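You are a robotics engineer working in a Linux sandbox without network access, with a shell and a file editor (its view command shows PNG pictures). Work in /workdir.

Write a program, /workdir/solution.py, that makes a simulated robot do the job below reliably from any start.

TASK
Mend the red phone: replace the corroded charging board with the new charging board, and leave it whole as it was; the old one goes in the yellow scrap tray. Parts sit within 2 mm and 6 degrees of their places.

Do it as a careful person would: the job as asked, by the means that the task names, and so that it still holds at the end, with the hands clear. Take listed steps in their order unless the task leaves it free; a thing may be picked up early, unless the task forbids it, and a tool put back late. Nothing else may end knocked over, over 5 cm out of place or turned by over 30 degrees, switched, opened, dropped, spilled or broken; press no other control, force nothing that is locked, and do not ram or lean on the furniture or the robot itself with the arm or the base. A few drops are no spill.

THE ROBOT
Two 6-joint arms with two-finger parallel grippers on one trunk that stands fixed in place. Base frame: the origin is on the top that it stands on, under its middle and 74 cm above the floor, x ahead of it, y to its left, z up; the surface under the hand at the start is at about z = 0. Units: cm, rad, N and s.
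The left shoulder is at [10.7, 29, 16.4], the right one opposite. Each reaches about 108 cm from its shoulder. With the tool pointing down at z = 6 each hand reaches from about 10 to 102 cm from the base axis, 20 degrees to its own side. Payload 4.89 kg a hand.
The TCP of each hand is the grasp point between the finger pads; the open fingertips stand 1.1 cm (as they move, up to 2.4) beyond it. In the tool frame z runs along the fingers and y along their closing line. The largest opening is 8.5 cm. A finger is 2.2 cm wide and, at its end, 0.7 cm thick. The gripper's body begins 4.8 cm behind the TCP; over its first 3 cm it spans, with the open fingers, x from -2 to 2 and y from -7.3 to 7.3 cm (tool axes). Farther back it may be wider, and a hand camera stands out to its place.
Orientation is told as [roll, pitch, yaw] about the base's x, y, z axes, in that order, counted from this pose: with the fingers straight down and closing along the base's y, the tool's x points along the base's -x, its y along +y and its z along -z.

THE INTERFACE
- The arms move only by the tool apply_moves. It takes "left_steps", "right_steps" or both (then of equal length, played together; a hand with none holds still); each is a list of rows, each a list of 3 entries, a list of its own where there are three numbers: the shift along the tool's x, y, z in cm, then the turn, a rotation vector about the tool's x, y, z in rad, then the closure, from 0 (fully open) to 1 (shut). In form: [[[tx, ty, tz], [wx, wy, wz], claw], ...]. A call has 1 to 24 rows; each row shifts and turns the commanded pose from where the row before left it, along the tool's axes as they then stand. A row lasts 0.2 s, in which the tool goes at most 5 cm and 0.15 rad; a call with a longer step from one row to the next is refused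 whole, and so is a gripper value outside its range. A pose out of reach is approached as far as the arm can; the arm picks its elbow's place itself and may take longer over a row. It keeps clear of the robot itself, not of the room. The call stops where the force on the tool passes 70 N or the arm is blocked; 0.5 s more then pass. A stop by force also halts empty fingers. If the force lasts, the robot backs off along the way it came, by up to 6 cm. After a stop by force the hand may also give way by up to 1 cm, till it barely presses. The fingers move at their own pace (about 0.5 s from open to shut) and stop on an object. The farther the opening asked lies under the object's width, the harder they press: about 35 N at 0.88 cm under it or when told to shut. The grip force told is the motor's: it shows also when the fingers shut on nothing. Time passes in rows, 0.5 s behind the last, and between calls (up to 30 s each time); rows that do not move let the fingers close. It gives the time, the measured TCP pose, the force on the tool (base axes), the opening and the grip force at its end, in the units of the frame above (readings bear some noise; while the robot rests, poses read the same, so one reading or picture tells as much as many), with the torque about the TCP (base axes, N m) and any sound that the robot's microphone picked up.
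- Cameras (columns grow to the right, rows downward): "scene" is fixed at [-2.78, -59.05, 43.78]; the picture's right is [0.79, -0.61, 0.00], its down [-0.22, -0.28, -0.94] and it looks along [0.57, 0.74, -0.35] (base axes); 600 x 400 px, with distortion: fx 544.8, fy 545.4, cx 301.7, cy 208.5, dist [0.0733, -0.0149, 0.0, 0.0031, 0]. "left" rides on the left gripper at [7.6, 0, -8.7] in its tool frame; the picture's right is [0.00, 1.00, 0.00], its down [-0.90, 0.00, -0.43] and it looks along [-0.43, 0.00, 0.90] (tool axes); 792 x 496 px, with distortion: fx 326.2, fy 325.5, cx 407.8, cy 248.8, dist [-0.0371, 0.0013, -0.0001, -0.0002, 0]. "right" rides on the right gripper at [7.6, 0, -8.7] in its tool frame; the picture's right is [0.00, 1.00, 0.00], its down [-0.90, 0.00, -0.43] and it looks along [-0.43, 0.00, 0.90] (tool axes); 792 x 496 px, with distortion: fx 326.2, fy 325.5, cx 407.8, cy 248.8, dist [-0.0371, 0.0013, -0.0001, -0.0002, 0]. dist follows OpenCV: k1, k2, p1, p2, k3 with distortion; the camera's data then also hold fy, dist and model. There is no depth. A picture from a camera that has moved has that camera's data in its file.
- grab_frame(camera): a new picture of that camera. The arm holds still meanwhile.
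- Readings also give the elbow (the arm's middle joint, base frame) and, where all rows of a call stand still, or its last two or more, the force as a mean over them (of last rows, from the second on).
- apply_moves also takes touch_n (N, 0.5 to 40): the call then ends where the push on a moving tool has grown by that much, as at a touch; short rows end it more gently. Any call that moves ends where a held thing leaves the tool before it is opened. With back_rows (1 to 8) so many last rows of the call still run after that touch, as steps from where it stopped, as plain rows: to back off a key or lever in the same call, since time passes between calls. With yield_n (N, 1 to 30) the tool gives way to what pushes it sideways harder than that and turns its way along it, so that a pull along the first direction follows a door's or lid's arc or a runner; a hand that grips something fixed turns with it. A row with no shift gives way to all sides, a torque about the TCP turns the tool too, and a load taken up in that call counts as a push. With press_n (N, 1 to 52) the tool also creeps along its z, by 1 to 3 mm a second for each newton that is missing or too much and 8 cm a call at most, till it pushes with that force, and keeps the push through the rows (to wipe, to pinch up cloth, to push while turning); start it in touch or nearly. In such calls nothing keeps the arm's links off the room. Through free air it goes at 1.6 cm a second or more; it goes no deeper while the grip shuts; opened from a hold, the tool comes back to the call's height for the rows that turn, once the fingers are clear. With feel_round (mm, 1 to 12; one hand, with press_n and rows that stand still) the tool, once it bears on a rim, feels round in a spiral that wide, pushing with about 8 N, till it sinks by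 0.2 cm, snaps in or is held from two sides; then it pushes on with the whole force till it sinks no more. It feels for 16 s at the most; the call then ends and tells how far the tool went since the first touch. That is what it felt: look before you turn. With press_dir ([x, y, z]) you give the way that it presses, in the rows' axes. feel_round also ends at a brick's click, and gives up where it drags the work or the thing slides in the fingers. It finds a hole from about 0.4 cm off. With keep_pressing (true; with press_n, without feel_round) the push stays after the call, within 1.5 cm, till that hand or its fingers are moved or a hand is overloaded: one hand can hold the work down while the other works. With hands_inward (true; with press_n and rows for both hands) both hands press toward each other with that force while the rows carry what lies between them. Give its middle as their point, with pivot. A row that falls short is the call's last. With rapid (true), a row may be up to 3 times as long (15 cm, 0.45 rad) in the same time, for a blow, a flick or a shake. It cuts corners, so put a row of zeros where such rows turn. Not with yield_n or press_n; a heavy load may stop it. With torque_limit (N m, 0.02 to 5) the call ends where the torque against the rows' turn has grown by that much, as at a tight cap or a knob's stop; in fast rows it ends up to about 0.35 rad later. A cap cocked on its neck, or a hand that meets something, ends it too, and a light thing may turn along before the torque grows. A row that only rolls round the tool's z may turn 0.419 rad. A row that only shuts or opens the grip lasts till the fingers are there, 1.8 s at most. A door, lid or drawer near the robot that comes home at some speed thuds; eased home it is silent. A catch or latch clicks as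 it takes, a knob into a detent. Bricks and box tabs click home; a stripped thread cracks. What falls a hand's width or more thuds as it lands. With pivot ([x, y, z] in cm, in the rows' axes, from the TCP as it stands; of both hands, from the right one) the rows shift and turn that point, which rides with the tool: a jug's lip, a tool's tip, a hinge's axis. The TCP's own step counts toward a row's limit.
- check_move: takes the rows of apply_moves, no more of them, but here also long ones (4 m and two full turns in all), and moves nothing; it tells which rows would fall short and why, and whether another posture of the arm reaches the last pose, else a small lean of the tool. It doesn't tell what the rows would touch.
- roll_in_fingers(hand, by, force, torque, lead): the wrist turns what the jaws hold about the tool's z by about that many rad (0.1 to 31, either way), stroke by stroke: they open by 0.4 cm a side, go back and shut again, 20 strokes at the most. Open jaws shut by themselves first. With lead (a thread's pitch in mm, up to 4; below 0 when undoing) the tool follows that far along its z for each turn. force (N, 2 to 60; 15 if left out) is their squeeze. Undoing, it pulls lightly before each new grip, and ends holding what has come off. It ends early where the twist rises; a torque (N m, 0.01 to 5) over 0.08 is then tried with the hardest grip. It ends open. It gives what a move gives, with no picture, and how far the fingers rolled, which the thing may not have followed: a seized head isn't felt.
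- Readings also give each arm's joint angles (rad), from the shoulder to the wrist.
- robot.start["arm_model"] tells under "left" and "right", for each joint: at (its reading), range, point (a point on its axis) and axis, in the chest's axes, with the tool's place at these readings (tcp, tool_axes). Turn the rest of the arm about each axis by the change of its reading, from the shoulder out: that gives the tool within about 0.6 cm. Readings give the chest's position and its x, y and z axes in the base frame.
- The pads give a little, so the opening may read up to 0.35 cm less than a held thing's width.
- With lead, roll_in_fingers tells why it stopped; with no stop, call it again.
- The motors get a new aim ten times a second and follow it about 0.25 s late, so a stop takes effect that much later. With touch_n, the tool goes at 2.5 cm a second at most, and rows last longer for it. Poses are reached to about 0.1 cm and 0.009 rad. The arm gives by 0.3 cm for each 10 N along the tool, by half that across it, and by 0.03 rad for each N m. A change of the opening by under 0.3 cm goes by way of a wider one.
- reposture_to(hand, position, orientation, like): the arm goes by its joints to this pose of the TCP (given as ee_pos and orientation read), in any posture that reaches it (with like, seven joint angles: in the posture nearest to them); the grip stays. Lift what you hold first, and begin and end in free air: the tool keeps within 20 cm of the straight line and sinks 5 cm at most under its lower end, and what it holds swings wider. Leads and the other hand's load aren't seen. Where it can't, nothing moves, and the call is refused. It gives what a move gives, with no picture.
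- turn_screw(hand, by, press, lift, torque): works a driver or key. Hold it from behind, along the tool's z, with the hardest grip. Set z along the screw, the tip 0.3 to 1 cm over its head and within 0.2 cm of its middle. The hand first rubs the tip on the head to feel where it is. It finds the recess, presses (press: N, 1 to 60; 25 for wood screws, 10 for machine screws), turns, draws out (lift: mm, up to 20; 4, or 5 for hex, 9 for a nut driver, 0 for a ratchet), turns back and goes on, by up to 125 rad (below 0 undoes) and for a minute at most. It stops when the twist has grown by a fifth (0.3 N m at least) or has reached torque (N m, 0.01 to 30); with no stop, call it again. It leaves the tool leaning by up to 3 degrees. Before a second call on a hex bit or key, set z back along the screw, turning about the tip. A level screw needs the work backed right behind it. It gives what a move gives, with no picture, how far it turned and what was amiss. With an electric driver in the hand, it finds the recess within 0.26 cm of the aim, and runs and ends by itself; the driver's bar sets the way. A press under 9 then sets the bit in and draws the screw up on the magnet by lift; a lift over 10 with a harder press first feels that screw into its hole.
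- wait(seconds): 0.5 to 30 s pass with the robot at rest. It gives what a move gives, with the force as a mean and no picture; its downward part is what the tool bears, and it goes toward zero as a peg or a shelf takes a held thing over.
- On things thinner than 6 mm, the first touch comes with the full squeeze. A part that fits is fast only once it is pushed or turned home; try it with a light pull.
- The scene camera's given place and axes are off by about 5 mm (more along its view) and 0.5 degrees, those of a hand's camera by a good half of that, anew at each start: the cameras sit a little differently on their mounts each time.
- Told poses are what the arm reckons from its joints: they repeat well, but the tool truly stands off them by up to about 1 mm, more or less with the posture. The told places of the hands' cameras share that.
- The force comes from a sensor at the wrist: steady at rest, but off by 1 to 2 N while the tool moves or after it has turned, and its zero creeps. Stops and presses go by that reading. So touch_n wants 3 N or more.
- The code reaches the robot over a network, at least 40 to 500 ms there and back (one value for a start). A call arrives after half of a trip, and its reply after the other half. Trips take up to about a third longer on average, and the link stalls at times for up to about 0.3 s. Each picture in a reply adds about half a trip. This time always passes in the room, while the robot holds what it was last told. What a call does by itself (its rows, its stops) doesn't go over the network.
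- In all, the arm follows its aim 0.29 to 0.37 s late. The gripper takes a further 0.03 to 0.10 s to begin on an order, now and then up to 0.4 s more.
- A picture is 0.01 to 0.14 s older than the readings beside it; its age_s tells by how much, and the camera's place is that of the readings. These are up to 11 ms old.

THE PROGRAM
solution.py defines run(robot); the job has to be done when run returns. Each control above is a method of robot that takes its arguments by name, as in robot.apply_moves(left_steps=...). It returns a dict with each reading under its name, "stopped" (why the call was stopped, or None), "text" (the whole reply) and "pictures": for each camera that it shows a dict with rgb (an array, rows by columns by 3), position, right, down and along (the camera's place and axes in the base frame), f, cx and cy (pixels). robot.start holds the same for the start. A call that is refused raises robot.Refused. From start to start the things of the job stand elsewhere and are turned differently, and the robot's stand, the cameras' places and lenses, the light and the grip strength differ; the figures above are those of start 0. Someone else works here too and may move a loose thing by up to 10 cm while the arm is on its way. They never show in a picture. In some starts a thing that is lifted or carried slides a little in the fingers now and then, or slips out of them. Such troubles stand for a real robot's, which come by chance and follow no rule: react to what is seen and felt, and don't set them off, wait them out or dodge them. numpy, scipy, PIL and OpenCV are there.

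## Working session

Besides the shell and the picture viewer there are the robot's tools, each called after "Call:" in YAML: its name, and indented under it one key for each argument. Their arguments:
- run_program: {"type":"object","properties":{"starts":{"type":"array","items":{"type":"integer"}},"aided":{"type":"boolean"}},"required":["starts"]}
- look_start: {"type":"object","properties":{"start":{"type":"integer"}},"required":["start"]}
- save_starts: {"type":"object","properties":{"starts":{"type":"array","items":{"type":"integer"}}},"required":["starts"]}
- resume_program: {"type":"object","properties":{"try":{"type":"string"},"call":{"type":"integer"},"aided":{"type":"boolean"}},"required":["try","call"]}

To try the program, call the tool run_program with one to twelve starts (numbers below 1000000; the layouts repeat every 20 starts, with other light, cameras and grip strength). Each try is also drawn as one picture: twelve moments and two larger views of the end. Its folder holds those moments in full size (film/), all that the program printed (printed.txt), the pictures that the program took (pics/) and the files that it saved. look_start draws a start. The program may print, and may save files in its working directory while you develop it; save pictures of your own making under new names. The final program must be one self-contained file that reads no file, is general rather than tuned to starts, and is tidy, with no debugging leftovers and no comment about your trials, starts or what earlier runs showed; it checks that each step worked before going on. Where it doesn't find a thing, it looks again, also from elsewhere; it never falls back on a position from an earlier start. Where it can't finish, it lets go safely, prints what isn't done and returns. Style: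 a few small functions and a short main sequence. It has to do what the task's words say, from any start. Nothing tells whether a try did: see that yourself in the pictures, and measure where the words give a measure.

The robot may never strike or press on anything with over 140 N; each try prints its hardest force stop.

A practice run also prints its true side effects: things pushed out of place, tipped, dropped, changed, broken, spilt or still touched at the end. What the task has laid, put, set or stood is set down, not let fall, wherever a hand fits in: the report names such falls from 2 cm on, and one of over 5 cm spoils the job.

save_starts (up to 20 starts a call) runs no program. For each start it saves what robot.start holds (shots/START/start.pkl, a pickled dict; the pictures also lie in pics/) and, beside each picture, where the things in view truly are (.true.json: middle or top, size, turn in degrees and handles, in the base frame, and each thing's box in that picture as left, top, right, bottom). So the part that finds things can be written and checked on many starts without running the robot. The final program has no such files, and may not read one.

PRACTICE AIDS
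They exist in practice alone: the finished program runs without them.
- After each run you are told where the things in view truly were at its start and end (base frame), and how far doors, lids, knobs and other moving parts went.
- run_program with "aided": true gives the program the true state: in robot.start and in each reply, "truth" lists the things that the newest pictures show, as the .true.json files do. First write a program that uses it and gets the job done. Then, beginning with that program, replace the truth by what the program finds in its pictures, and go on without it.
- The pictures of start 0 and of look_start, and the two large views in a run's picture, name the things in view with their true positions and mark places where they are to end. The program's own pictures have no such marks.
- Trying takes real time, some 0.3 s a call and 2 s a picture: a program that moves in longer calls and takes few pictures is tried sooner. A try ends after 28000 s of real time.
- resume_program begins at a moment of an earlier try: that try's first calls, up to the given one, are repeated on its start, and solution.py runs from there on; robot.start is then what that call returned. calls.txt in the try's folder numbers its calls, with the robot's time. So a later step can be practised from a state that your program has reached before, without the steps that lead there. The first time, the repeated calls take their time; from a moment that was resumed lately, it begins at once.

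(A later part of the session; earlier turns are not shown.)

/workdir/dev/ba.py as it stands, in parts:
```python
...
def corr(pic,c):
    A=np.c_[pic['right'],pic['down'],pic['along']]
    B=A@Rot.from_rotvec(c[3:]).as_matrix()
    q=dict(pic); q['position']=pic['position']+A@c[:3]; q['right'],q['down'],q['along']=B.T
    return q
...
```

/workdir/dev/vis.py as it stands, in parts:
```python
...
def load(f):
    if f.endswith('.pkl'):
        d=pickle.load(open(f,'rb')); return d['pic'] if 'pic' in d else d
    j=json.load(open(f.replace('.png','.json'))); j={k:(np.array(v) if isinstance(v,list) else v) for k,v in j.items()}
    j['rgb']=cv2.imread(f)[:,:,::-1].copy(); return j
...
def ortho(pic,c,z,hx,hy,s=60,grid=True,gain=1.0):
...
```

View /workdir/dev/o.png

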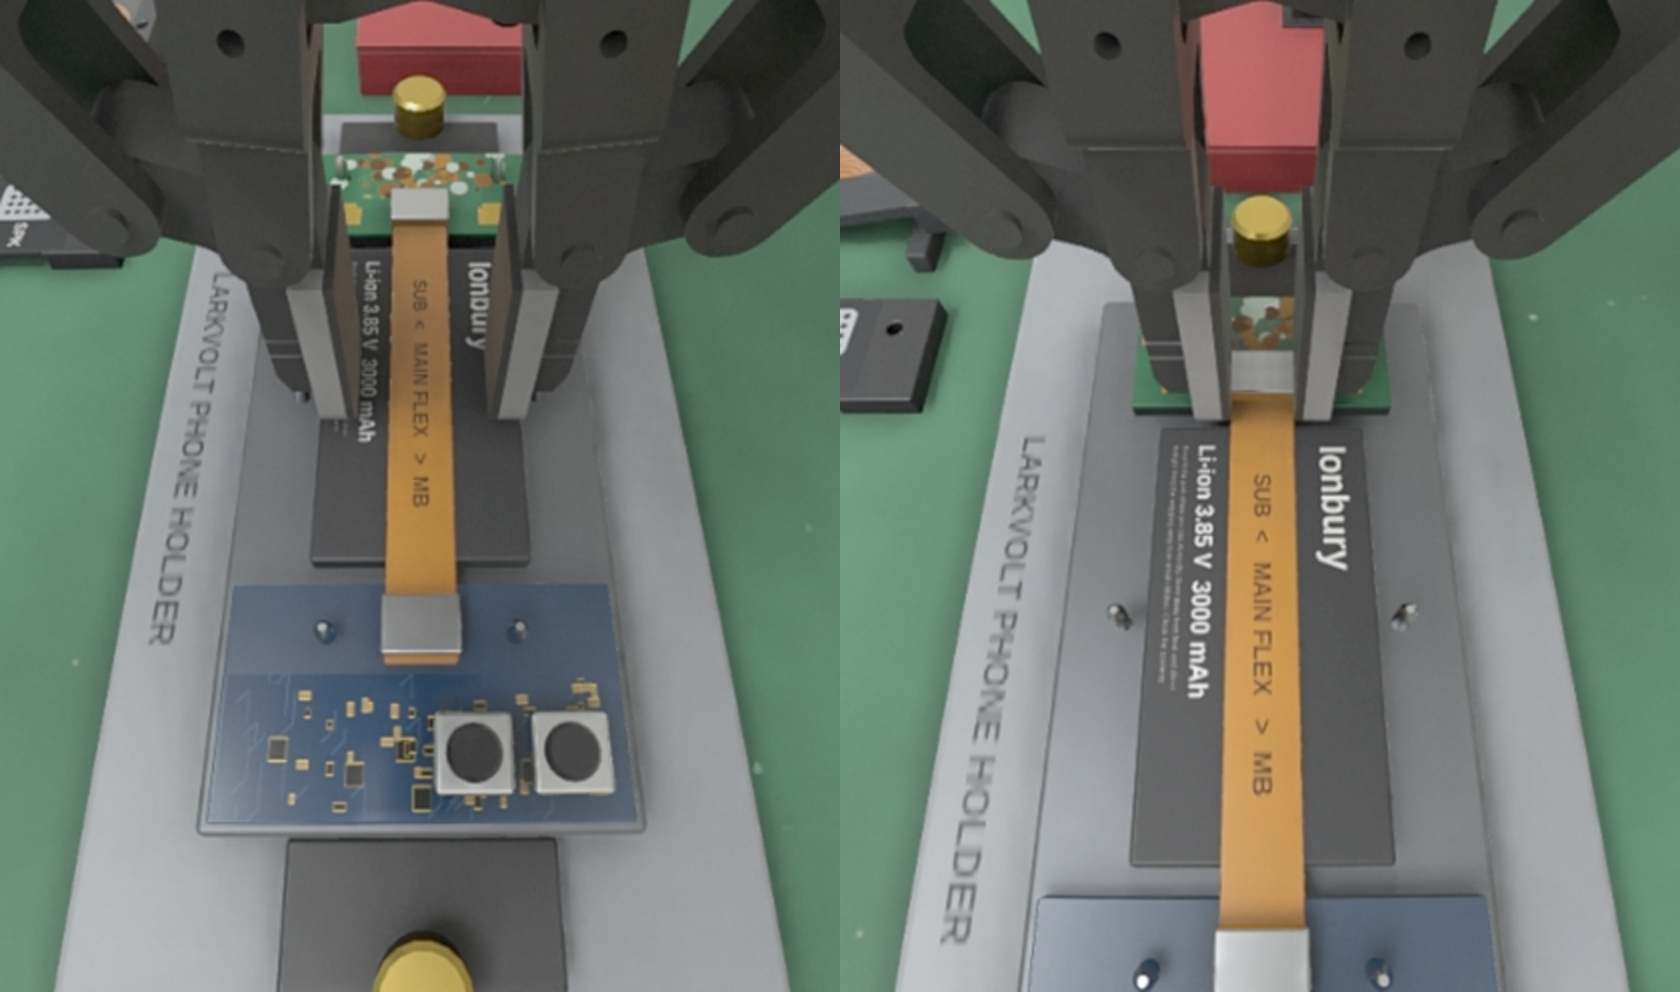

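View /workdir/dev/o2.png

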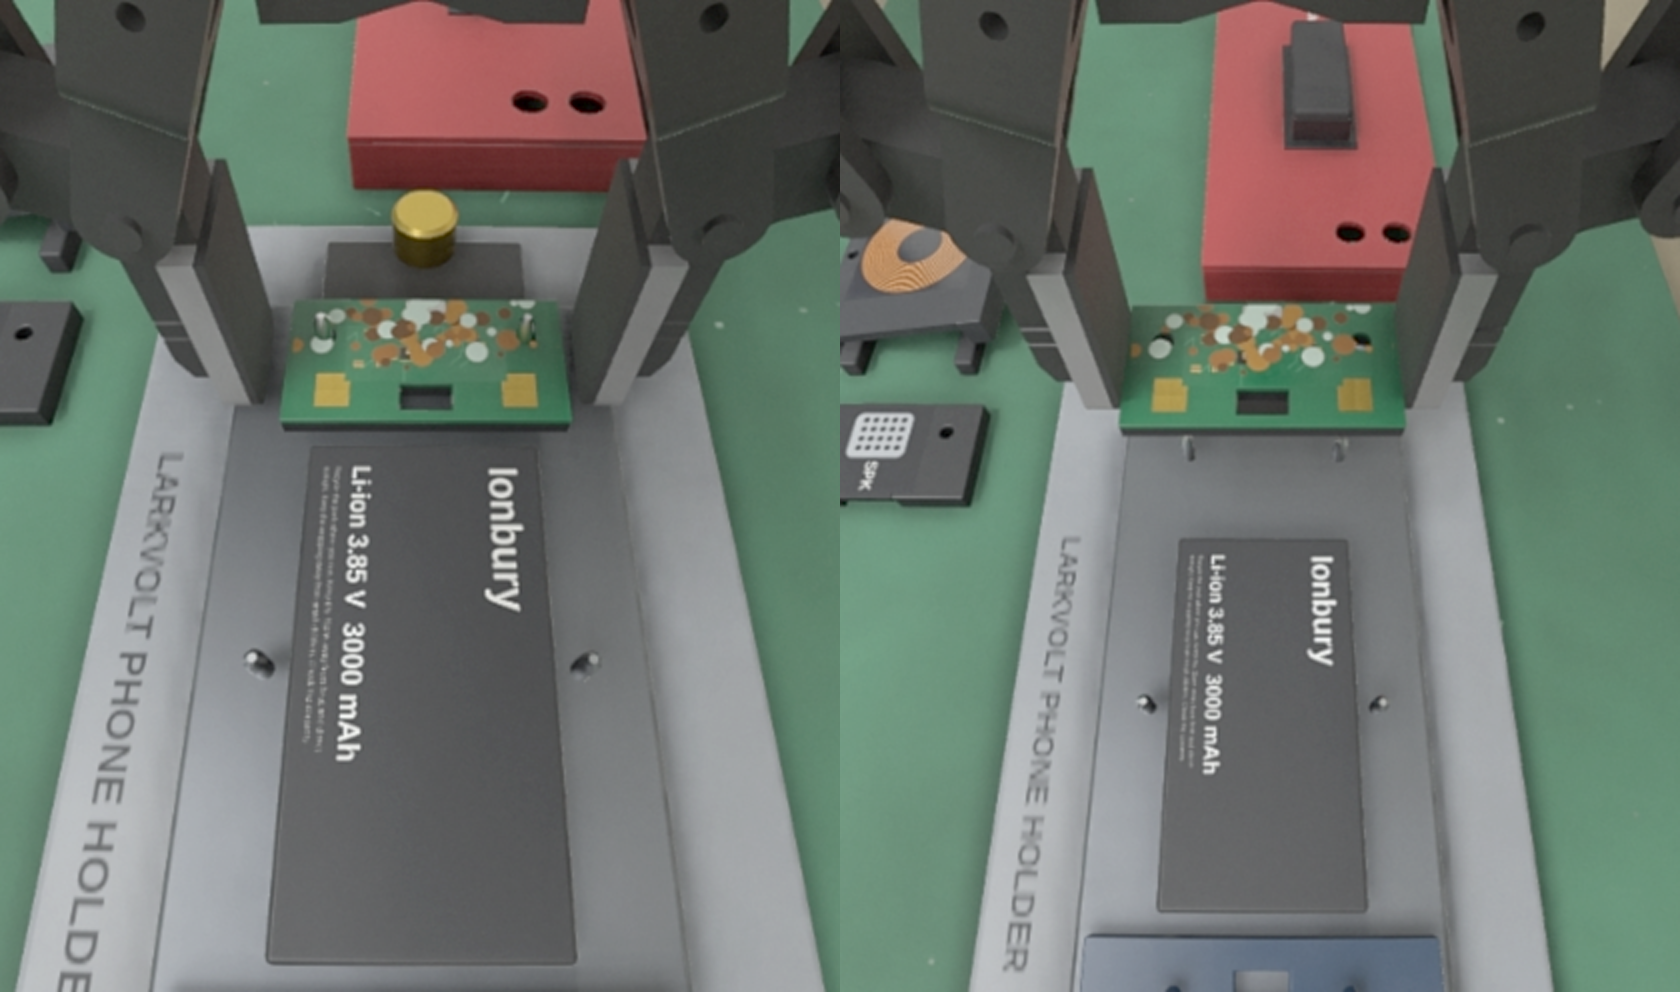

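```bash
cd /workdir; cat > dev/v2.py <<'E'
from ba import *
c,p=pickle.load(open('dev/ba1.pkl','rb'))
def L(f): return pickle.load(open('runs/'+f+'.pkl','rb'))
P=np.array([p['X'],p['Y']])
a=[ortho(corr(L(f)['pic'],c),P+[-11,-23],1.9,4,3,70,True,1.5) for f in ['003_start0/new0','003_start0/new1']]
b=[ortho(corr(L(f)['pic'],c),P+[0,6.1],3.2,4,3,70,True,1.5) for f in ['008_start0/oabove','008_start0/o_pre']]
cv2.imwrite('dev/o.png',np.hstack(a+b))
a=[ortho(corr(L(f)['pic'],c),P+[0,0],3.7,4,9,70,True,1.5) for f in ['005_start0/c0','005_start0/c1']]
cv2.imwrite('dev/o2.png',np.vstack(a))
E
python dev/v2.py
```

```text
(no output)
```

View /workdir/dev/o.png

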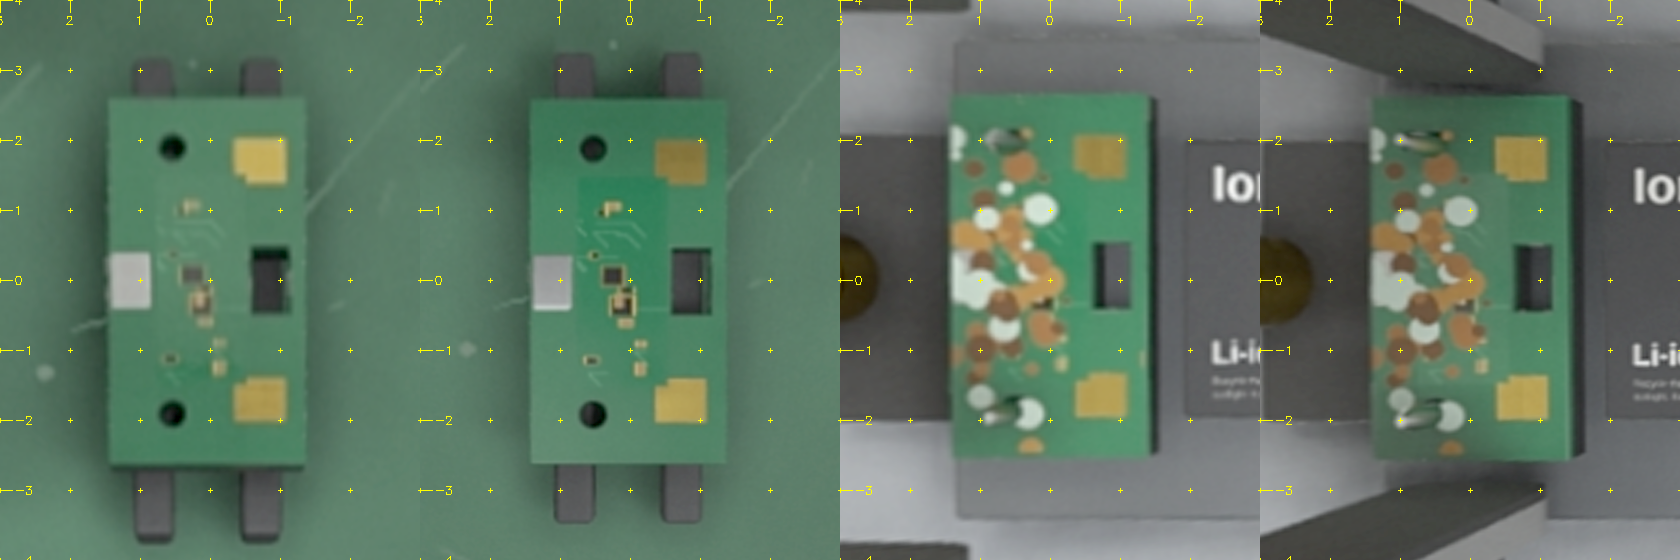

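View /workdir/dev/o2.png

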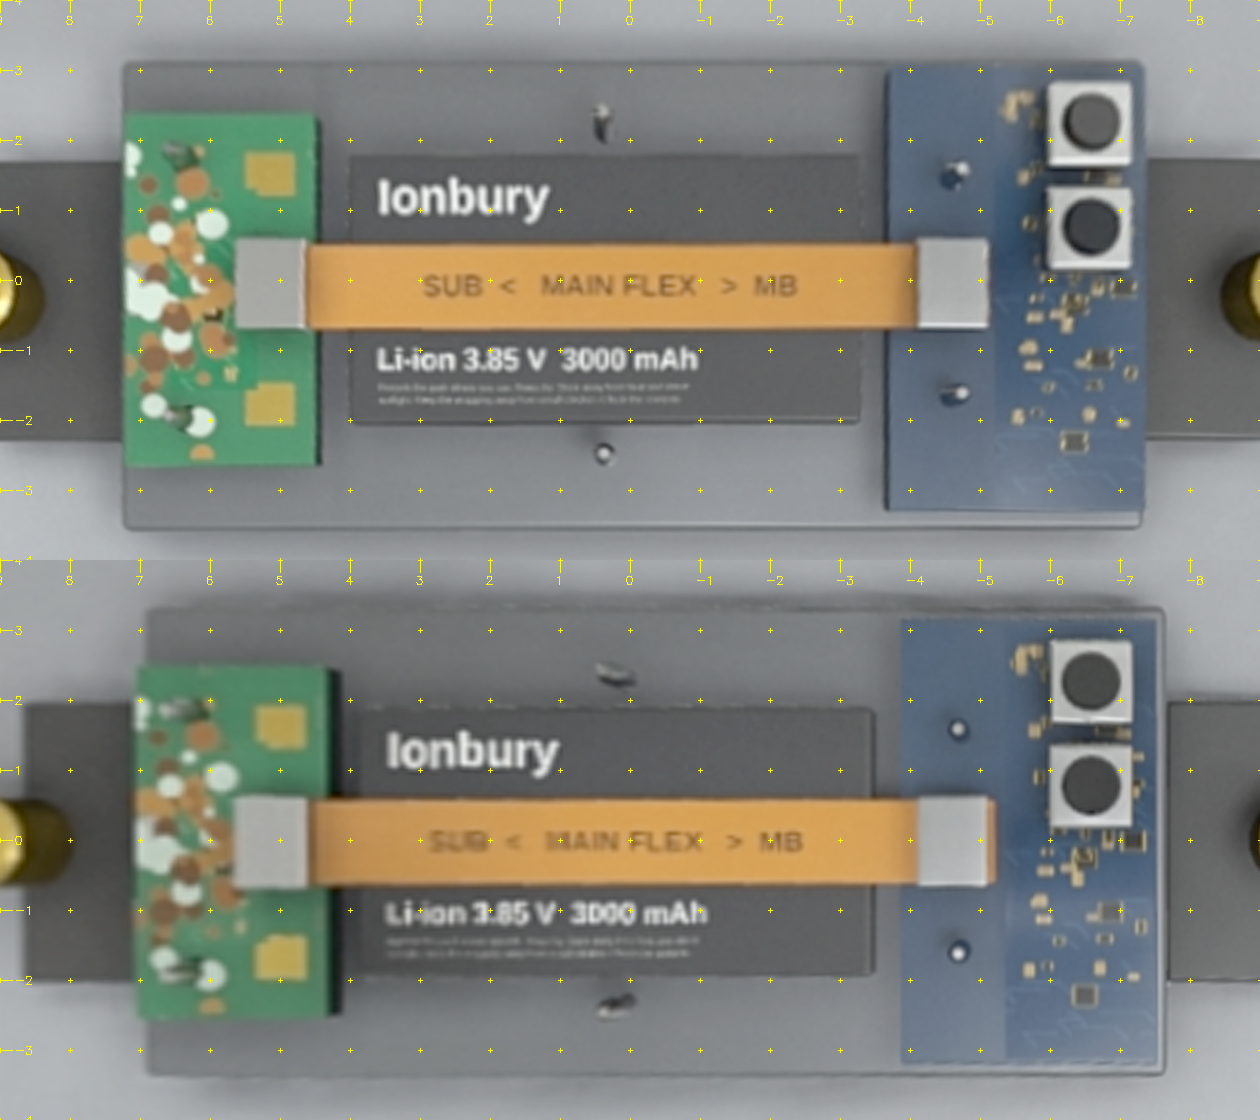

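```bash
cd /workdir; cat dev/e8.py; cut -c1-210 runs/010_start0/printed.txt | head -60; tail -5 runs/010_start0/calls.txt | cut -c1-300; python - <<'E'
import json,glob,numpy as np
for s in range(20):
    T={}
    for f in glob.glob(f'shots/{s}/**/*.true.json',recursive=True):
        j=json.load(open(f))
        for t in (j if isinstance(j,list) else j.get('things',j)): T[t['name']]=t
    if s==0: print(T['clamped phone'])
    k=lambda t:np.array(t.get('middle',t.get('top')))
    P=k(T['clamped phone'])
    print(s,P,{n[:9]:((k(t)-P)[:2].round(1).tolist(),t.get('turn_deg',t.get('turn'))) for n,t in T.items() if n.startswith(('phone','yell','new'))})
E
```

```text
def show(a,*names):
    T=truth(a.robot.grab_frame(camera='right'))
    for n,t in T.items():
        if any(k in n for k in names): print('   TRUE',n,t.get('centre'),t['yaw'],t.get('tilt'),t.get('foot_top_z'))
def run(robot):
    a = Arm(robot,'right'); a.claw=claw_for(4.7)
    R=rot(0,0,np.pi/2)
    for i in range(3):
        r=a.go([42.2,-5.8,9],R); a.say('carry'); print(r['text'].split('chest axes')[1]); show(a,'corr')
        r=a.go([38.8,19.6,9],R); a.say('carry'); print(r['text'].split('chest axes')[1]); show(a,'corr')
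        if a.gap()<5: break
    a.go([40.8,35.53,10],R,claw=claw_for(4)); a.go([40.8,35.53,5.2],R,step=0.7); a.say('shell'); a.grip(claw_for(1.2)); a.say('grip'); 
    for i in range(3):
        r=a.go([40.8,35.53,10],R); a.say('lift'); print(r['text'].split('chest axes')[1]); show(a,'shell')
        r=a.go([40.8,30.53,10],R); a.say('carry'); print(r['text'].split('chest axes')[1]); show(a,'shell')
        if a.gap()<1.5: break
carry t 217.5 [41.84, -2.93, 9.08] [0.0, -0.004, 1.567] F [0.1, -0.6, -0.7] T [0.1, 0.01, -0.02] gap 4.67 gf 0.0 stop: stopped in row 9 (right hand): the held thing left the tool; the commanded pose is now the 
: [[1.0, -0.0002, 0.0], [0.0002, 1.0, 0.0], [0.0, 0.0, 1.0]]
stopped in row 9 (right hand): the held thing left the tool; the commanded pose is now the measured one
   TRUE corroded charging board [40.2, 7.2, 3.8] -90.0 0 [3.6, 4.0]
carry t 220.1 [38.76, 19.72, 8.95] [0.0, -0.002, 1.567] F [0.6, 0.1, -0.7] T [0.0, 0.07, -0.01] gap 4.67 gf 0.0 stop: None {}
: [[1.0, 0.0001, 0.0], [-0.0001, 1.0, 0.0], [0.0, 0.0, 1.0]]
   TRUE corroded charging board [40.2, 7.2, 3.8] -90.0 0 [3.6, 4.0]
shell t 224.6 [40.8, 35.5, 5.28] [0.0, 0.0, 1.576] F [0.7, -0.3, -0.3] T [0.04, 0.1, 0.0] gap 4.0 gf 0.1 stop: None {}
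grip t 225.8 [40.81, 35.5, 5.3] [0.002, -0.002, 1.569] F [0.6, -0.1, -0.4] T [-0.05, 0.12, 0.0] gap 2.0 gf 27.8 stop: None {}
lift t 226.9 [40.79, 35.52, 9.96] [0.002, 0.0, 1.569] F [0.4, 0.2, -2.1] T [-0.02, 0.05, -0.01] gap 2.0 gf 27.4 stop: None {}
: [[1.0, 0.0, 0.0], [0.0, 1.0, 0.0], [0.0, 0.0, 1.0]]
   TRUE red back shell [40.7, 35.1, 6.9] -90.0 0 [5.4, 8.4]
carry t 228.4 [40.82, 30.55, 10.01] [-0.007, 0.004, 1.576] F [-0.2, -0.2, -0.5] T [0.02, -0.02, -0.02] gap 2.0 gf 27.3 stop: None {}
: [[1.0, 0.0, 0.0], [0.0, 1.0, 0.0], [0.0, 0.0, 1.0]]
   TRUE red back shell [40.8, 30.2, 7.0] -90.0 1 [5.5, 8.5]
lift t 229.8 [40.85, 35.54, 9.98] [0.002, 0.0, 1.569] F [1.1, 0.2, -1.2] T [-0.02, 0.16, 0.0] gap 2.0 gf 27.4 stop: None {}
: [[1.0, 0.0, 0.0], [0.0, 1.0, 0.0], [0.0, 0.0, 1.0]]
   TRUE red back shell [40.8, 35.2, 6.9] -90.0 0 [5.5, 8.4]
carry t 231.3 [40.84, 30.55, 10.03] [0.0, -0.002, 1.569] F [-0.3, -0.6, -1.2] T [0.07, -0.03, -0.02] gap 2.0 gf 27.1 stop: None {}
: [[1.0, 0.0, 0.0], [0.0, 1.0, 0.0], [0.0, 0.0, 1.0]]
   TRUE red back shell [40.8, 30.2, 7.0] -90.0 0 [5.5, 8.4]
lift t 232.8 [40.74, 35.56, 9.96] [0.002, 0.0, 1.576] F [0.5, 0.1, -1.5] T [0.01, 0.06, -0.01] gap 2.0 gf 27.7 stop: None {}
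: [[1.0, 0.0, 0.0], [0.0, 1.0, 0.0], [0.0, 0.0, 1.0]]
   TRUE red back shell [40.7, 35.2, 6.9] -90.0 0 [5.4, 8.4]
carry t 234.2 [40.81, 30.46, 10.0] [0.002, 0.0, 1.569] F [0.9, 0.3, -0.4] T [-0.05, 0.13, -0.02] gap 2.0 gf 27.1 stop: None {}
: [[1.0, 0.0, 0.0], [0.0, 1.0, 0.0], [0.0, 0.0, 1.0]]
   TRUE red back shell [40.8, 30.1, 6.9] -90.0 0 [5.5, 8.4]
198 231.5 s grab_frame
199 232.8 s apply_moves
200 232.9 s grab_frame
201 234.2 s apply_moves
202 234.4 s grab_frame
{'name': 'clamped phone', 'centre': [38.8, 13.5, 2.3], 'size': [22.0, 11.6, 3.0], 'yaw': -90.0, 'tilt': 0, 'foot_top_z': [0.8, 3.8], 'box': [9, -21, 234, 91]}Traceback (most recent call last):
  File "<stdin>", line 10, in <module>
TypeError: unsupported operand type(s) for -: 'NoneType' and 'NoneType'
```

```bash
cd /workdir; python - <<'E'
import json,glob,numpy as np
for s in range(20):
    T={}
    for f in glob.glob(f'shots/{s}/**/*.true.json',recursive=True):
        j=json.load(open(f))
        for t in (j if isinstance(j,list) else j.get('things',j)): T[t['name']]=t
    k=lambda t:np.array(t['centre'])
    P=k(T['clamped phone'])
    print(s,P,{n[:9]:((k(t)-P)[:2].round(1).tolist(),t['yaw']) for n,t in T.items() if n.startswith(('phone','yell','new'))}, [n for n in T if not n.startswith(('phone','yell','new','red b','clamp'))])
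E
cat dev/e7.py; cut -c1-190 runs/009_start0/printed.txt | head -70
```

```text
0 [38.8 13.5  2.3] {'new charg': ([-11.0, -23.0], -90.0), 'phone rep': ([25.4, -1.6], -90.0), 'yellow sc': ([3.4, -19.3], 80.0)} ['fix scrap']
1 [33.8  8.5  2.3] {'new charg': ([-11.0, -23.0], -90.0), 'phone rep': ([25.8, 0.7], -91.0), 'yellow sc': ([1.4, -22.3], -175.0)} ['fix scrap', 'green repair board']
def show(a,*names):
    T=truth(a.robot.grab_frame(camera='right'))
    for n,t in T.items():
        if any(k in n for k in names): print('   TRUE',n,t.get('centre'),t['yaw'],t.get('tilt'),t.get('foot_top_z'))
def run(robot):
    a = Arm(robot,'right'); a.claw=claw_for(4.7)
    R=rot(0,0,np.pi/2)
    for dx,dy in ((0,0),(0.1,0),(0,0.1),(0,-0.17),(-0.17,0)):
        a.go([38.81+dx,19.61+dy,6.1],R,step=1); a.say(f'above {dx} {dy}')
        a.go([38.81+dx,19.61+dy,4.3],R,step=0.12,touch_n=5); a.say('touch')
        a.go([*a.pose()[0][:2],6.1],R,step=0.5)
    a.go([38.8,19.6,9],R); show(a,'corr')
    a.go([42.2,-5.8,9],R); a.go([42.2,-5.8,4],R); a.go([42.2,-5.8,2.5],R,step=0.12,touch_n=3); a.say('tray')
    a.grip(claw_for(5.8)); a.go([42.2,-5.8,9],R); views(a,[38.8,13.5],'e')
    a.go([27.8,-9.5,8],R,claw=claw_for(8.0)); a.shot('n_above');
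    a.go([27.8,-9.5,5],R,claw=claw_for(6.2)); a.go([27.8,-9.5,3.55],R,step=0.5); a.say('new'); a.shot('n_pre')
    for g in (5.5,5.1,4.6):
        a.grip(claw_for(g)); a.say('grip %.1f'%g)
    a.shot('n_grip'); a.go([27.8,-9.5,8],R); a.go([38.81,19.61,8],R); a.go([38.81,19.61,6.1],R,step=1); a.shot('n_over'); show(a,'board')
    a.go([38.81,19.61,4.3],R,step=0.12,touch_n=5); a.say('touch')
    a.rows([[[0,0,0],[0,0,0],a.claw]]*4,press_n=12); a.say('press'); print(a.last['text'].split('\n')[-1]); show(a,'new')
    a.grip(claw_for(5.8)); a.say('open'); a.go([38.8,19.6,9],R); show(a,'new')
    a.go([25.32,18.71,8],R,claw=claw_for(2.2)); a.go([25.32,18.71,4.0],R,step=0.7); a.say('flex'); a.grip(claw_for(0.6)); a.say('grip'); a.shot('f_grip')
    a.go([25.32,18.71,8],R); a.go([38.83,18.57,8],R); a.go([38.83,18.57,6.4],R,step=0.7); a.say('over'); a.shot('f_over'); show(a,'flex')
    a.go([38.83,18.57,5.2],R,step=0.12,touch_n=5); a.say('touch')
    a.rows([[[0,0,0],[0,0,0],a.claw]]*4,press_n=12); a.say('press'); print(a.last['text'].split('\n')[-1]); show(a,'flex')
    a.grip(claw_for(2.1)); a.say('open'); a.go([38.8,18.6,9],R); show(a,'flex')
    a.go([27.81,21.02,8],R,claw=claw_for(6.3)); a.go([27.81,21.02,2.88],R,step=0.7); a.say('spk'); a.grip(claw_for(5.0)); a.say('grip'); a.shot('s_grip')
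    a.go([27.81,21.02,8],R); a.go([38.81,19.51,8],R); a.go([38.81,19.51,6.3],R,step=0.7); a.say('over'); a.shot('s_over'); show(a,'speak')
    a.go([38.81,19.51,4.8],R,step=0.12,touch_n=5); a.say('touch')
    a.rows([[[0,0,0],[0,0,0],a.claw]]*4,press_n=12); a.say('press'); print(a.last['text'].split('\n')[-1]); show(a,'speak')
    a.grip(claw_for(6.3)); a.say('open'); a.go([38.8,19.5,9],R); show(a,'speak')
    a.go([27.84,0,8],R,claw=claw_for(5.2)); a.go([27.84,0,3.87],R,step=0.7); a.say('cover'); a.grip(claw_for(3.8)); a.say('grip'); a.shot('c_grip')
    a.go([27.84,0,8],R); a.go([38.8,8.81,8],R); a.go([38.8,8.81,6.5],R,step=0.7); a.say('over'); a.shot('c_over'); show(a,'cover')
    a.go([38.8,8.81,5.0],R,step=0.12,touch_n=5); a.say('touch')
    a.rows([[[0,0,0],[0,0,0],a.claw]]*4,press_n=12); a.say('press'); print(a.last['text'].split('\n')[-1]); show(a,'cover')
    a.grip(claw_for(5.2)); a.say('open'); a.go([38.8,8.8,9],R); show(a,'cover')
    a.go([40.8,35.53,10],R,claw=claw_for(4)); a.go([40.8,35.53,5.13],R,step=0.7); a.say('shell'); a.grip(claw_for(1.2)); a.say('grip'); a.shot('h_grip')
    a.go([40.8,35.53,10],R); a.go([38.83,13.87,10],R); a.go([38.83,13.87,8.6],R,step=0.7); a.say('over'); a.shot('h_over'); show(a,'shell')
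    a.go([38.83,13.87,6.2],R,step=0.12,touch_n=5); a.say('touch')
    a.rows([[[0,0,0],[0,0,0],a.claw]]*4,press_n=15); a.say('press'); print(a.last['text'].split('\n')[-1]); show(a,'shell')
    a.grip(claw_for(4)); a.say('open'); a.go([38.8,13.8,12],R); show(a,'shell')
above 0 0 t 216.3 [38.88, 19.61, 6.13] [-0.002, -0.004, 1.565] F [0.2, -0.2, -0.6] T [0.03, 0.02, -0.01] gap 5.19 gf 16.4 stop: None {}
touch t 220.0 [38.87, 19.64, 4.95] [0.0, 0.002, 1.575] F [-0.2, -0.2, 0.1] T [0.03, 0.0, 0.0] gap 5.19 gf 16.6 stop: stopped in row 15 (right hand): the force on the tool changed by as much 
above 0.1 0 t 222.4 [38.94, 19.6, 6.13] [0.0, 0.0, 1.574] F [-0.2, 0.5, -0.9] T [-0.05, -0.02, -0.02] gap 5.19 gf 16.4 stop: None {}
touch t 225.9 [38.89, 19.61, 4.94] [0.0, 0.0, 1.574] F [-0.9, 0.2, 1.6] T [-0.03, -0.15, 0.02] gap 5.19 gf 17.2 stop: stopped in row 14 (right hand): the force on the tool changed by as much
above 0 0.1 t 228.3 [38.84, 19.74, 6.1] [0.0, 0.0, 1.574] F [0.0, -0.8, 0.6] T [0.12, 0.0, 0.01] gap 5.19 gf 16.6 stop: None {}
touch t 231.8 [38.86, 19.69, 4.92] [-0.002, 0.0, 1.574] F [-0.2, 0.0, 0.6] T [0.01, -0.04, 0.0] gap 5.19 gf 17.0 stop: stopped in row 14 (right hand): the force on the tool changed by as muc
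above 0 -0.17 t 234.1 [38.8, 19.47, 6.15] [0.007, -0.005, 1.574] F [0.4, 0.5, -0.3] T [-0.06, 0.08, -0.01] gap 5.19 gf 16.6 stop: None {}
touch t 235.8 [38.81, 19.48, 5.9] [0.0, 0.001, 1.574] F [-0.4, -0.4, 1.0] T [0.04, -0.07, 0.0] gap 5.19 gf 16.7 stop: stopped in row 5 (right hand): the force on the tool changed by as much 
above -0.17 0 t 237.8 [38.65, 19.6, 6.07] [0.0, 0.002, 1.566] F [-0.7, -0.8, 0.7] T [0.1, -0.1, 0.0] gap 5.19 gf 16.0 stop: None {}
touch t 239.7 [38.64, 19.58, 5.88] [0.0, 0.002, 1.566] F [-0.1, 0.2, 0.5] T [-0.04, -0.01, -0.01] gap 5.19 gf 16.2 stop: stopped in row 6 (right hand): the force on the tool changed by as mu
   TRUE corroded charging board [38.7, 19.5, 7.1] -90.0 1 [6.9, 7.4]
tray t 248.1 [42.17, -5.75, 3.3] [-0.001, 0.0, 1.569] F [0.1, -0.1, 0.6] T [0.04, 0.02, -0.01] gap 4.67 gf 0.1 stop: stopped in row 8 (right hand): the force on the tool changed by as much a
new t 264.5 [27.9, -9.49, 4.15] [0.0, -0.003, 1.569] F [2.8, -1.8, 20.0] T [-0.01, 0.39, 0.07] gap 6.76 gf 8.0 stop: None {}
grip 5.5 t 265.6 [27.86, -9.52, 4.32] [0.017, 0.0, 1.571] F [-0.2, -0.1, 5.5] T [0.04, 0.06, 0.0] gap 5.68 gf 0.1 stop: stopped in row 1 (right hand): the force on the tool passed its limit 
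grip 5.1 t 266.8 [27.79, -9.51, 4.33] [0.012, 0.0, 1.571] F [-1.1, -0.4, 6.5] T [0.08, 0.06, -0.02] gap 5.16 gf 0.0 stop: None {}
grip 4.6 t 268.0 [27.8, -9.51, 4.42] [0.014, 0.0, 1.571] F [0.8, -1.0, 7.4] T [-0.01, 0.27, -0.01] gap 4.55 gf 0.3 stop: None {}
   TRUE new charging board [27.8, -9.6, 1.7] -90.0 0 [1.5, 1.9]
   TRUE corroded charging board [40.1, 7.4, 3.9] -90.0 4 [3.6, 4.2]
   TRUE green repair board [36.8, 13.5, 0.8] -90.0 0 [0.0, 1.5]
touch t 277.8 [38.8, 19.59, 4.93] [0.003, 0.002, 1.571] F [-0.5, -0.5, 1.0] T [0.03, -0.02, 0.01] gap 4.52 gf 0.0 stop: stopped in row 15 (right hand): the force on the tool changed by as mu
press t 279.4 [38.85, 19.59, 4.9] [0.003, 0.0, 1.571] F [-1.8, -3.1, 10.8] T [-0.06, 0.11, -0.01] gap 4.61 gf 2.5 stop: None {}
stops so far: 1, the hardest at 70 N
   TRUE new charging board [27.8, -9.6, 1.7] -90.0 0 [1.5, 1.9]
open t 281.2 [38.84, 19.59, 4.92] [0.003, 0.002, 1.571] F [0.2, -0.7, -0.2] T [0.08, 0.03, 0.01] gap 5.83 gf 0.1 stop: None {}
   TRUE new charging board [27.8, -9.6, 1.7] -90.0 0 [1.5, 1.9]
flex t 286.5 [25.3, 18.69, 3.98] [0.002, -0.002, 1.571] F [0.2, -0.3, 0.5] T [0.01, 0.03, 0.02] gap 2.23 gf 0.1 stop: None {}
grip t 287.6 [25.31, 18.69, 3.98] [0.0, -0.002, 1.571] F [-0.5, 0.0, 0.5] T [-0.01, -0.05, 0.01] gap 1.28 gf 19.4 stop: None {}
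over t 292.2 [38.81, 18.59, 6.51] [0.003, 0.002, 1.571] F [-0.7, -0.6, 1.0] T [-0.08, -0.06, 0.0] gap 1.28 gf 20.0 stop: None {}
   TRUE brown flex strip [38.8, 13.8, 4.1] -90.0 2 [3.6, 4.7]
touch t 295.6 [38.78, 18.55, 5.65] [-0.002, -0.004, 1.571] F [0.4, -1.2, 0.7] T [0.15, 0.05, 0.01] gap 1.28 gf 20.5 stop: stopped in row 11 (right hand): the force on the tool changed by as 
press t 297.2 [38.8, 18.57, 5.63] [-0.002, -0.002, 1.569] F [-1.8, -3.1, 11.5] T [-0.06, 0.09, -0.03] gap 1.28 gf 19.9 stop: None {}
stops so far: 1, the hardest at 70 N
   TRUE brown flex strip [38.8, 13.8, 3.7] -90.0 7 [2.7, 4.7]
open t 299.1 [38.79, 18.57, 5.63] [-0.002, -0.004, 1.571] F [0.7, -0.6, -0.5] T [0.08, 0.08, 0.0] gap 2.12 gf 0.1 stop: None {}
   TRUE brown flex strip [38.8, 13.7, 3.9] -90.0 8 [2.7, 5.0]
spk t 304.5 [27.82, 21.02, 2.89] [0.003, 0.005, 1.569] F [-0.3, -1.5, -0.9] T [0.23, -0.06, 0.02] gap 6.32 gf 0.0 stop: None {}
grip t 305.7 [27.82, 21.03, 2.91] [0.003, 0.004, 1.569] F [0.8, -1.6, -0.6] T [0.26, 0.08, 0.0] gap 5.6 gf 18.7 stop: None {}
over t 310.1 [38.8, 19.56, 6.32] [-0.002, -0.005, 1.569] F [0.6, -1.2, -0.8] T [0.17, 0.08, 0.03] gap 5.6 gf 18.9 stop: None {}
   TRUE black speaker module [38.8, 19.6, 4.5] -90.0 1 [4.2, 4.9]
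touch t 313.5 [38.81, 19.51, 5.35] [0.003, 0.002, 1.569] F [-0.2, -0.2, 1.2] T [0.04, -0.07, 0.01] gap 5.6 gf 19.2 stop: stopped in row 11 (right hand): the force on the tool changed by as m
press t 315.1 [38.81, 19.51, 5.34] [0.005, 0.0, 1.569] F [-1.8, -4.0, 12.4] T [0.07, 0.07, -0.02] gap 5.6 gf 19.2 stop: None {}
stops so far: 1, the hardest at 70 N
   TRUE black speaker module [38.8, 19.5, 3.6] -90.0 0 [3.2, 3.9]
open t 317.0 [38.81, 19.5, 5.34] [0.005, 0.0, 1.569] F [-0.5, -0.4, 0.8] T [0.07, -0.06, 0.0] gap 6.35 gf 0.0 stop: None {}
   TRUE black speaker module [38.8, 19.5, 3.6] -90.0 0 [3.2, 3.9]
cover t 322.8 [27.83, -0.01, 3.86] [0.005, -0.001, 1.576] F [-0.5, -0.3, 0.9] T [0.03, -0.06, 0.0] gap 5.25 gf 0.1 stop: None {}
grip t 324.0 [27.83, -0.02, 3.85] [0.005, 0.0, 1.576] F [-0.4, -0.1, 1.3] T [0.02, -0.04, -0.01] gap 4.41 gf 20.7 stop: None {}
over t 328.6 [38.8, 8.85, 6.55] [0.009, 0.002, 1.569] F [-0.3, -0.4, 1.0] T [0.06, -0.04, 0.0] gap 4.41 gf 20.6 stop: None {}
   TRUE silver connector cover [38.8, 8.8, 4.5] -91.0 0 [4.2, 4.9]
touch t 331.1 [38.82, 8.87, 6.21] [0.007, 0.0, 1.569] F [-0.3, 0.5, -0.3] T [-0.03, -0.03, 0.0] gap 4.41 gf 20.7 stop: stopped in row 6 (right hand): the force on the tool changed by as much
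press t 332.7 [38.82, 8.95, 6.02] [0.002, -0.002, 1.569] F [-0.8, 0.9, 9.9] T [-0.06, 0.0, -0.02] gap 4.41 gf 20.9 stop: None {}
stops so far: 1, the hardest at 70 N
   TRUE silver connector cover [38.8, 8.9, 4.1] -90.0 6 [3.6, 4.5]
open t 334.6 [38.84, 8.96, 6.03] [0.0, -0.002, 1.569] F [-0.2, -0.2, 0.2] T [0.04, -0.02, -0.01] gap 5.25 gf 0.0 stop: None {}
   TRUE silver connector cover [38.8, 9.0, 4.0] -90.0 10 [3.5, 4.5]
shell t 340.9 [40.86, 35.58, 5.26] [-0.005, -0.003, 1.566] F [-0.1, 0.2, -0.7] T [0.0, -0.01, 0.01] gap 4.03 gf 0.1 stop: None {}
grip t 342.1 [40.86, 35.57, 5.24] [-0.004, -0.003, 1.567] F [-0.9, -0.8, 1.3] T [0.13, 0.05, 0.08] gap 2.0 gf 25.9 stop: None {}
over t 352.5 [38.86, 14.01, 8.62] [0.002, -0.001, 1.574] F [1.0, 0.2, -0.9] T [-0.02, 0.15, 0.0] gap 1.16 gf 0.0 stop: None {}
   TRUE red back shell [41.7, 35.1, 2.3] -90.0 0 [0.8, 3.7]
touch t 358.1 [38.8, 13.81, 6.1] [0.002, -0.001, 1.574] F [-0.1, -1.0, 0.4] T [0.14, 0.0, 0.0] gap 1.16 gf 0.1 stop: None {}
press t 359.6 [38.88, 13.88, 5.7] [-0.002, 0.002, 1.564] F [-3.7, -1.8, 14.7] T [-0.15, -0.18, -0.05] gap 1.28 gf 2.9 stop: None {}
stops so far: 1, the hardest at 70 N
   TRUE red back shell [41.7, 35.1, 2.3] -90.0 0 [0.8, 3.7]
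open t 361.9 [38.89, 13.86, 5.86] [-0.003, 0.002, 1.564] F [0.0, -0.6, 3.8] T [0.08, -0.01, 0.01] gap 3.97 gf 0.1 stop: None {}
   TRUE red back shell [41.7, 35.1, 2.3] -90.0 0 [0.8, 3.7]Traceback (most recent call last):
  File "<stdin>", line 8, in <module>
KeyError: 'clamped phone'
```

```bash
cd /workdir; python - <<'E'
import json,glob,numpy as np,pickle,cv2
ims=[]
for s in range(20):
    T={}
    for f in glob.glob(f'shots/{s}/**/*.true.json',recursive=True):
        j=json.load(open(f))
        for t in (j if isinstance(j,list) else j.get('things',j)): T[t['name']]=t
    k=lambda t:np.array(t['centre'])
    P=k(T.get('clamped phone',T.get('red back shell')))
    st=pickle.load(open(f'shots/{s}/start.pkl','rb'))
    print(s,P[:2],st['left_ee_pos'],st['right_ee_pos'],{n[:9]:((k(t)-P)[:2].round(1).tolist(),t['yaw']) for n,t in T.items() if n.startswith(('phone','yell'))})
    ims.append(cv2.resize(st['pictures']['left']['rgb'][:,:,::-1],None,fx=.45,fy=.45,interpolation=cv2.INTER_AREA))
print(st['arm_model']['right']); print(st.keys()); print({k:v for k,v in st['pictures']['right'].items() if k!='rgb'})
cv2.imwrite('dev/o.png',np.vstack([np.hstack(ims[i:i+5]) for i in range(0,20,5)]))
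E
```

```text
0 [38.8 13.5] [53.93, 45.26, 34.8] [55.46, -8.64, 35.54] {'phone rep': ([25.4, -1.6], -90.0), 'yellow sc': ([3.4, -19.3], 80.0)}
1 [33.8  8.5] [48.6, 27.97, 34.73] [54.09, -14.92, 30.16] {'phone rep': ([25.8, 0.7], -91.0), 'yellow sc': ([1.4, -22.3], -175.0)}
2 [38.8 18.5] [52.93, 45.54, 35.47] [55.73, -6.66, 35.38] {'yellow sc': ([5.0, -30.0], -90.0), 'phone rep': ([25.2, 0.0], -90.0)}
3 [38.8 13.5] [53.39, 31.75, 33.8] [54.97, -11.2, 29.39] {'yellow sc': ([5.0, -30.0], -90.0), 'phone rep': ([25.8, -3.0], -91.0)}
4 [38.8 13.5] [57.85, 44.26, 26.29] [55.6, -7.3, 30.94] {'phone rep': ([25.8, -1.3], -91.0), 'yellow sc': ([5.0, -30.0], -90.0)}
5 [38.8 13.5] [62.84, 39.79, 28.81] [54.84, -11.73, 35.34] {'phone rep': ([25.7, 0.7], -89.0), 'yellow sc': ([5.0, -30.0], -90.0)}
6 [38.8 13.5] [51.71, 30.13, 25.69] [55.2, -9.96, 28.46] {'phone rep': ([26.0, 0.5], -91.0), 'yellow sc': ([5.0, -30.0], -90.0)}
7 [38.8 18.5] [50.4, 34.72, 35.61] [55.39, -9.08, 30.17] {'yellow sc': ([5.0, -30.0], -90.0), 'phone rep': ([25.8, 4.5], -90.0)}
8 [33.8 18.5] [42.18, 45.78, 32.19] [47.4, -2.17, 29.94] {'phone rep': ([25.8, -0.9], -89.0), 'yellow sc': ([-9.7, -31.3], -9.0)}
9 [38.8 13.5] [48.85, 27.54, 34.83] [55.21, -9.9, 32.78] {'phone rep': ([25.2, 0.0], -90.0), 'yellow sc': ([0.0, -24.3], -95.0)}
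10 [33.8 18.5] [48.37, 48.34, 28.21] [38.81, -0.93, 35.77] {'yellow sc': ([5.0, -30.0], -90.0), 'phone rep': ([25.7, -3.1], -91.0)}
11 [33.8  8.5] [51.07, 23.26, 34.02] [54.01, -15.22, 27.71] {'phone rep': ([25.9, 2.4], -91.0), 'yellow sc': ([0.5, -22.6], -104.0)}
12 [33.8 13.5] [53.55, 32.17, 33.1] [55.22, -9.97, 31.51] {'phone rep': ([25.2, 0.0], -90.0), 'yellow sc': ([5.0, -30.0], -90.0)}
13 [38.8 13.5] [55.81, 35.62, 33.41] [55.51, -7.93, 30.17] {'phone rep': ([25.2, 0.0], -90.0), 'yellow sc': ([5.0, -30.0], -90.0)}
14 [33.8 13.5] [52.27, 32.3, 29.65] [55.19, -9.97, 28.75] {'phone rep': ([25.2, 0.0], -90.0), 'yellow sc': ([5.0, -30.0], -90.0)}
15 [38.8 13.5] [66.94, 45.08, 26.3] [55.14, -10.4, 31.52] {'yellow sc': ([5.0, -30.0], -90.0), 'phone rep': ([25.2, 0.0], -90.0)}
16 [38.8 13.5] [52.6, 40.36, 28.41] [55.28, -9.63, 27.1] {'yellow sc': ([5.0, -30.0], -90.0), 'phone rep': ([25.2, 0.0], -90.0)}
17 [38.8 13.5] [63.97, 33.09, 27.59] [55.28, -9.25, 25.92] {'phone rep': ([25.2, 0.0], -90.0), 'yellow sc': ([5.0, -30.0], -90.0)}
18 [38.8 13.5] [55.84, 44.38, 26.35] [55.59, -7.77, 35.54] {'phone rep': ([25.2, 0.0], -90.0), 'yellow sc': ([5.0, -30.0], -90.0)}
19 [38.8 13.5] [46.96, 30.68, 32.69] [54.23, -14.5, 26.79] {'yellow sc': ([5.0, -30.0], -90.0), 'phone rep': ([25.2, 0.0], -90.0)}
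{'at': [0.27437, 0.12689, 0.0, 1.63799, 1.76645, 1.5708, 0.27576], 'range': [[-2.96706, 2.96706], [-1.65806, 1.95477], [0.0, 0.0], [0.03491, 2.86234], [-1.15192, 4.76475], [-2.96706, 2.96706], [-3.05433, 3.05433]], 'point': [[6.0, -42.0, 0.0], [2.26, -28.72, 0.0], [2.26, -28.72, 0.0], [10.99, -39.87, 42.16], [48.02, -29.45, 34.6], [44.58, -17.22, 34.6], [54.22, -14.51, 24.61]], 'axis': [[0.0, 0.0, 1.0], [-0.2709, 0.9626, 0.0], [0.0, 0.0, 0.0], [-0.2709, 0.9626, 0.0], [0.2709, -0.9626, 0.0], [-0.9626, -0.2709, -0.0015], [0.0014, 0.0005, -1.0]], 'slides': [False, False, False, False, False, False, False], 'tcp': [54.24, -14.5, 10.41], 'tool_axes': [[-1.0, 0.0014, -0.0014], [0.0014, 1.0, 0.0005], [0.0014, 0.0005, -1.0]]}
dict_keys(['stopped', 'text', 't', 'left_ee_pos', 'left_orientation', 'left_wrist_force', 'left_ft_torque', 'left_finger_gap', 'left_gripper_force', 'left_joint angles', 'left_elbow', 'right_ee_pos', 'right_orientation', 'right_wrist_force', 'right_ft_torque', 'right_finger_gap', 'right_gripper_force', 'right_joint angles', 'right_elbow', 'chest position', 'chest axes', 'pictures', 'arm_model'])
{'position': array([ 46.56, -14.56,  35.47]), 'right': array([0.002 , 1.    , 0.0016]), 'down': array([ 0.9019, -0.0026,  0.4319]), 'along': array([ 4.319e-01,  5.000e-04, -9.019e-01]), 'f': 326.2, 'cx': 407.8, 'cy': 248.8, 'fy': 325.5, 'dist': array([-0.0371,  0.0013, -0.0001, -0.0002,  0.    ]), 'model': 'radial', 'age_s': 0.048}
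```

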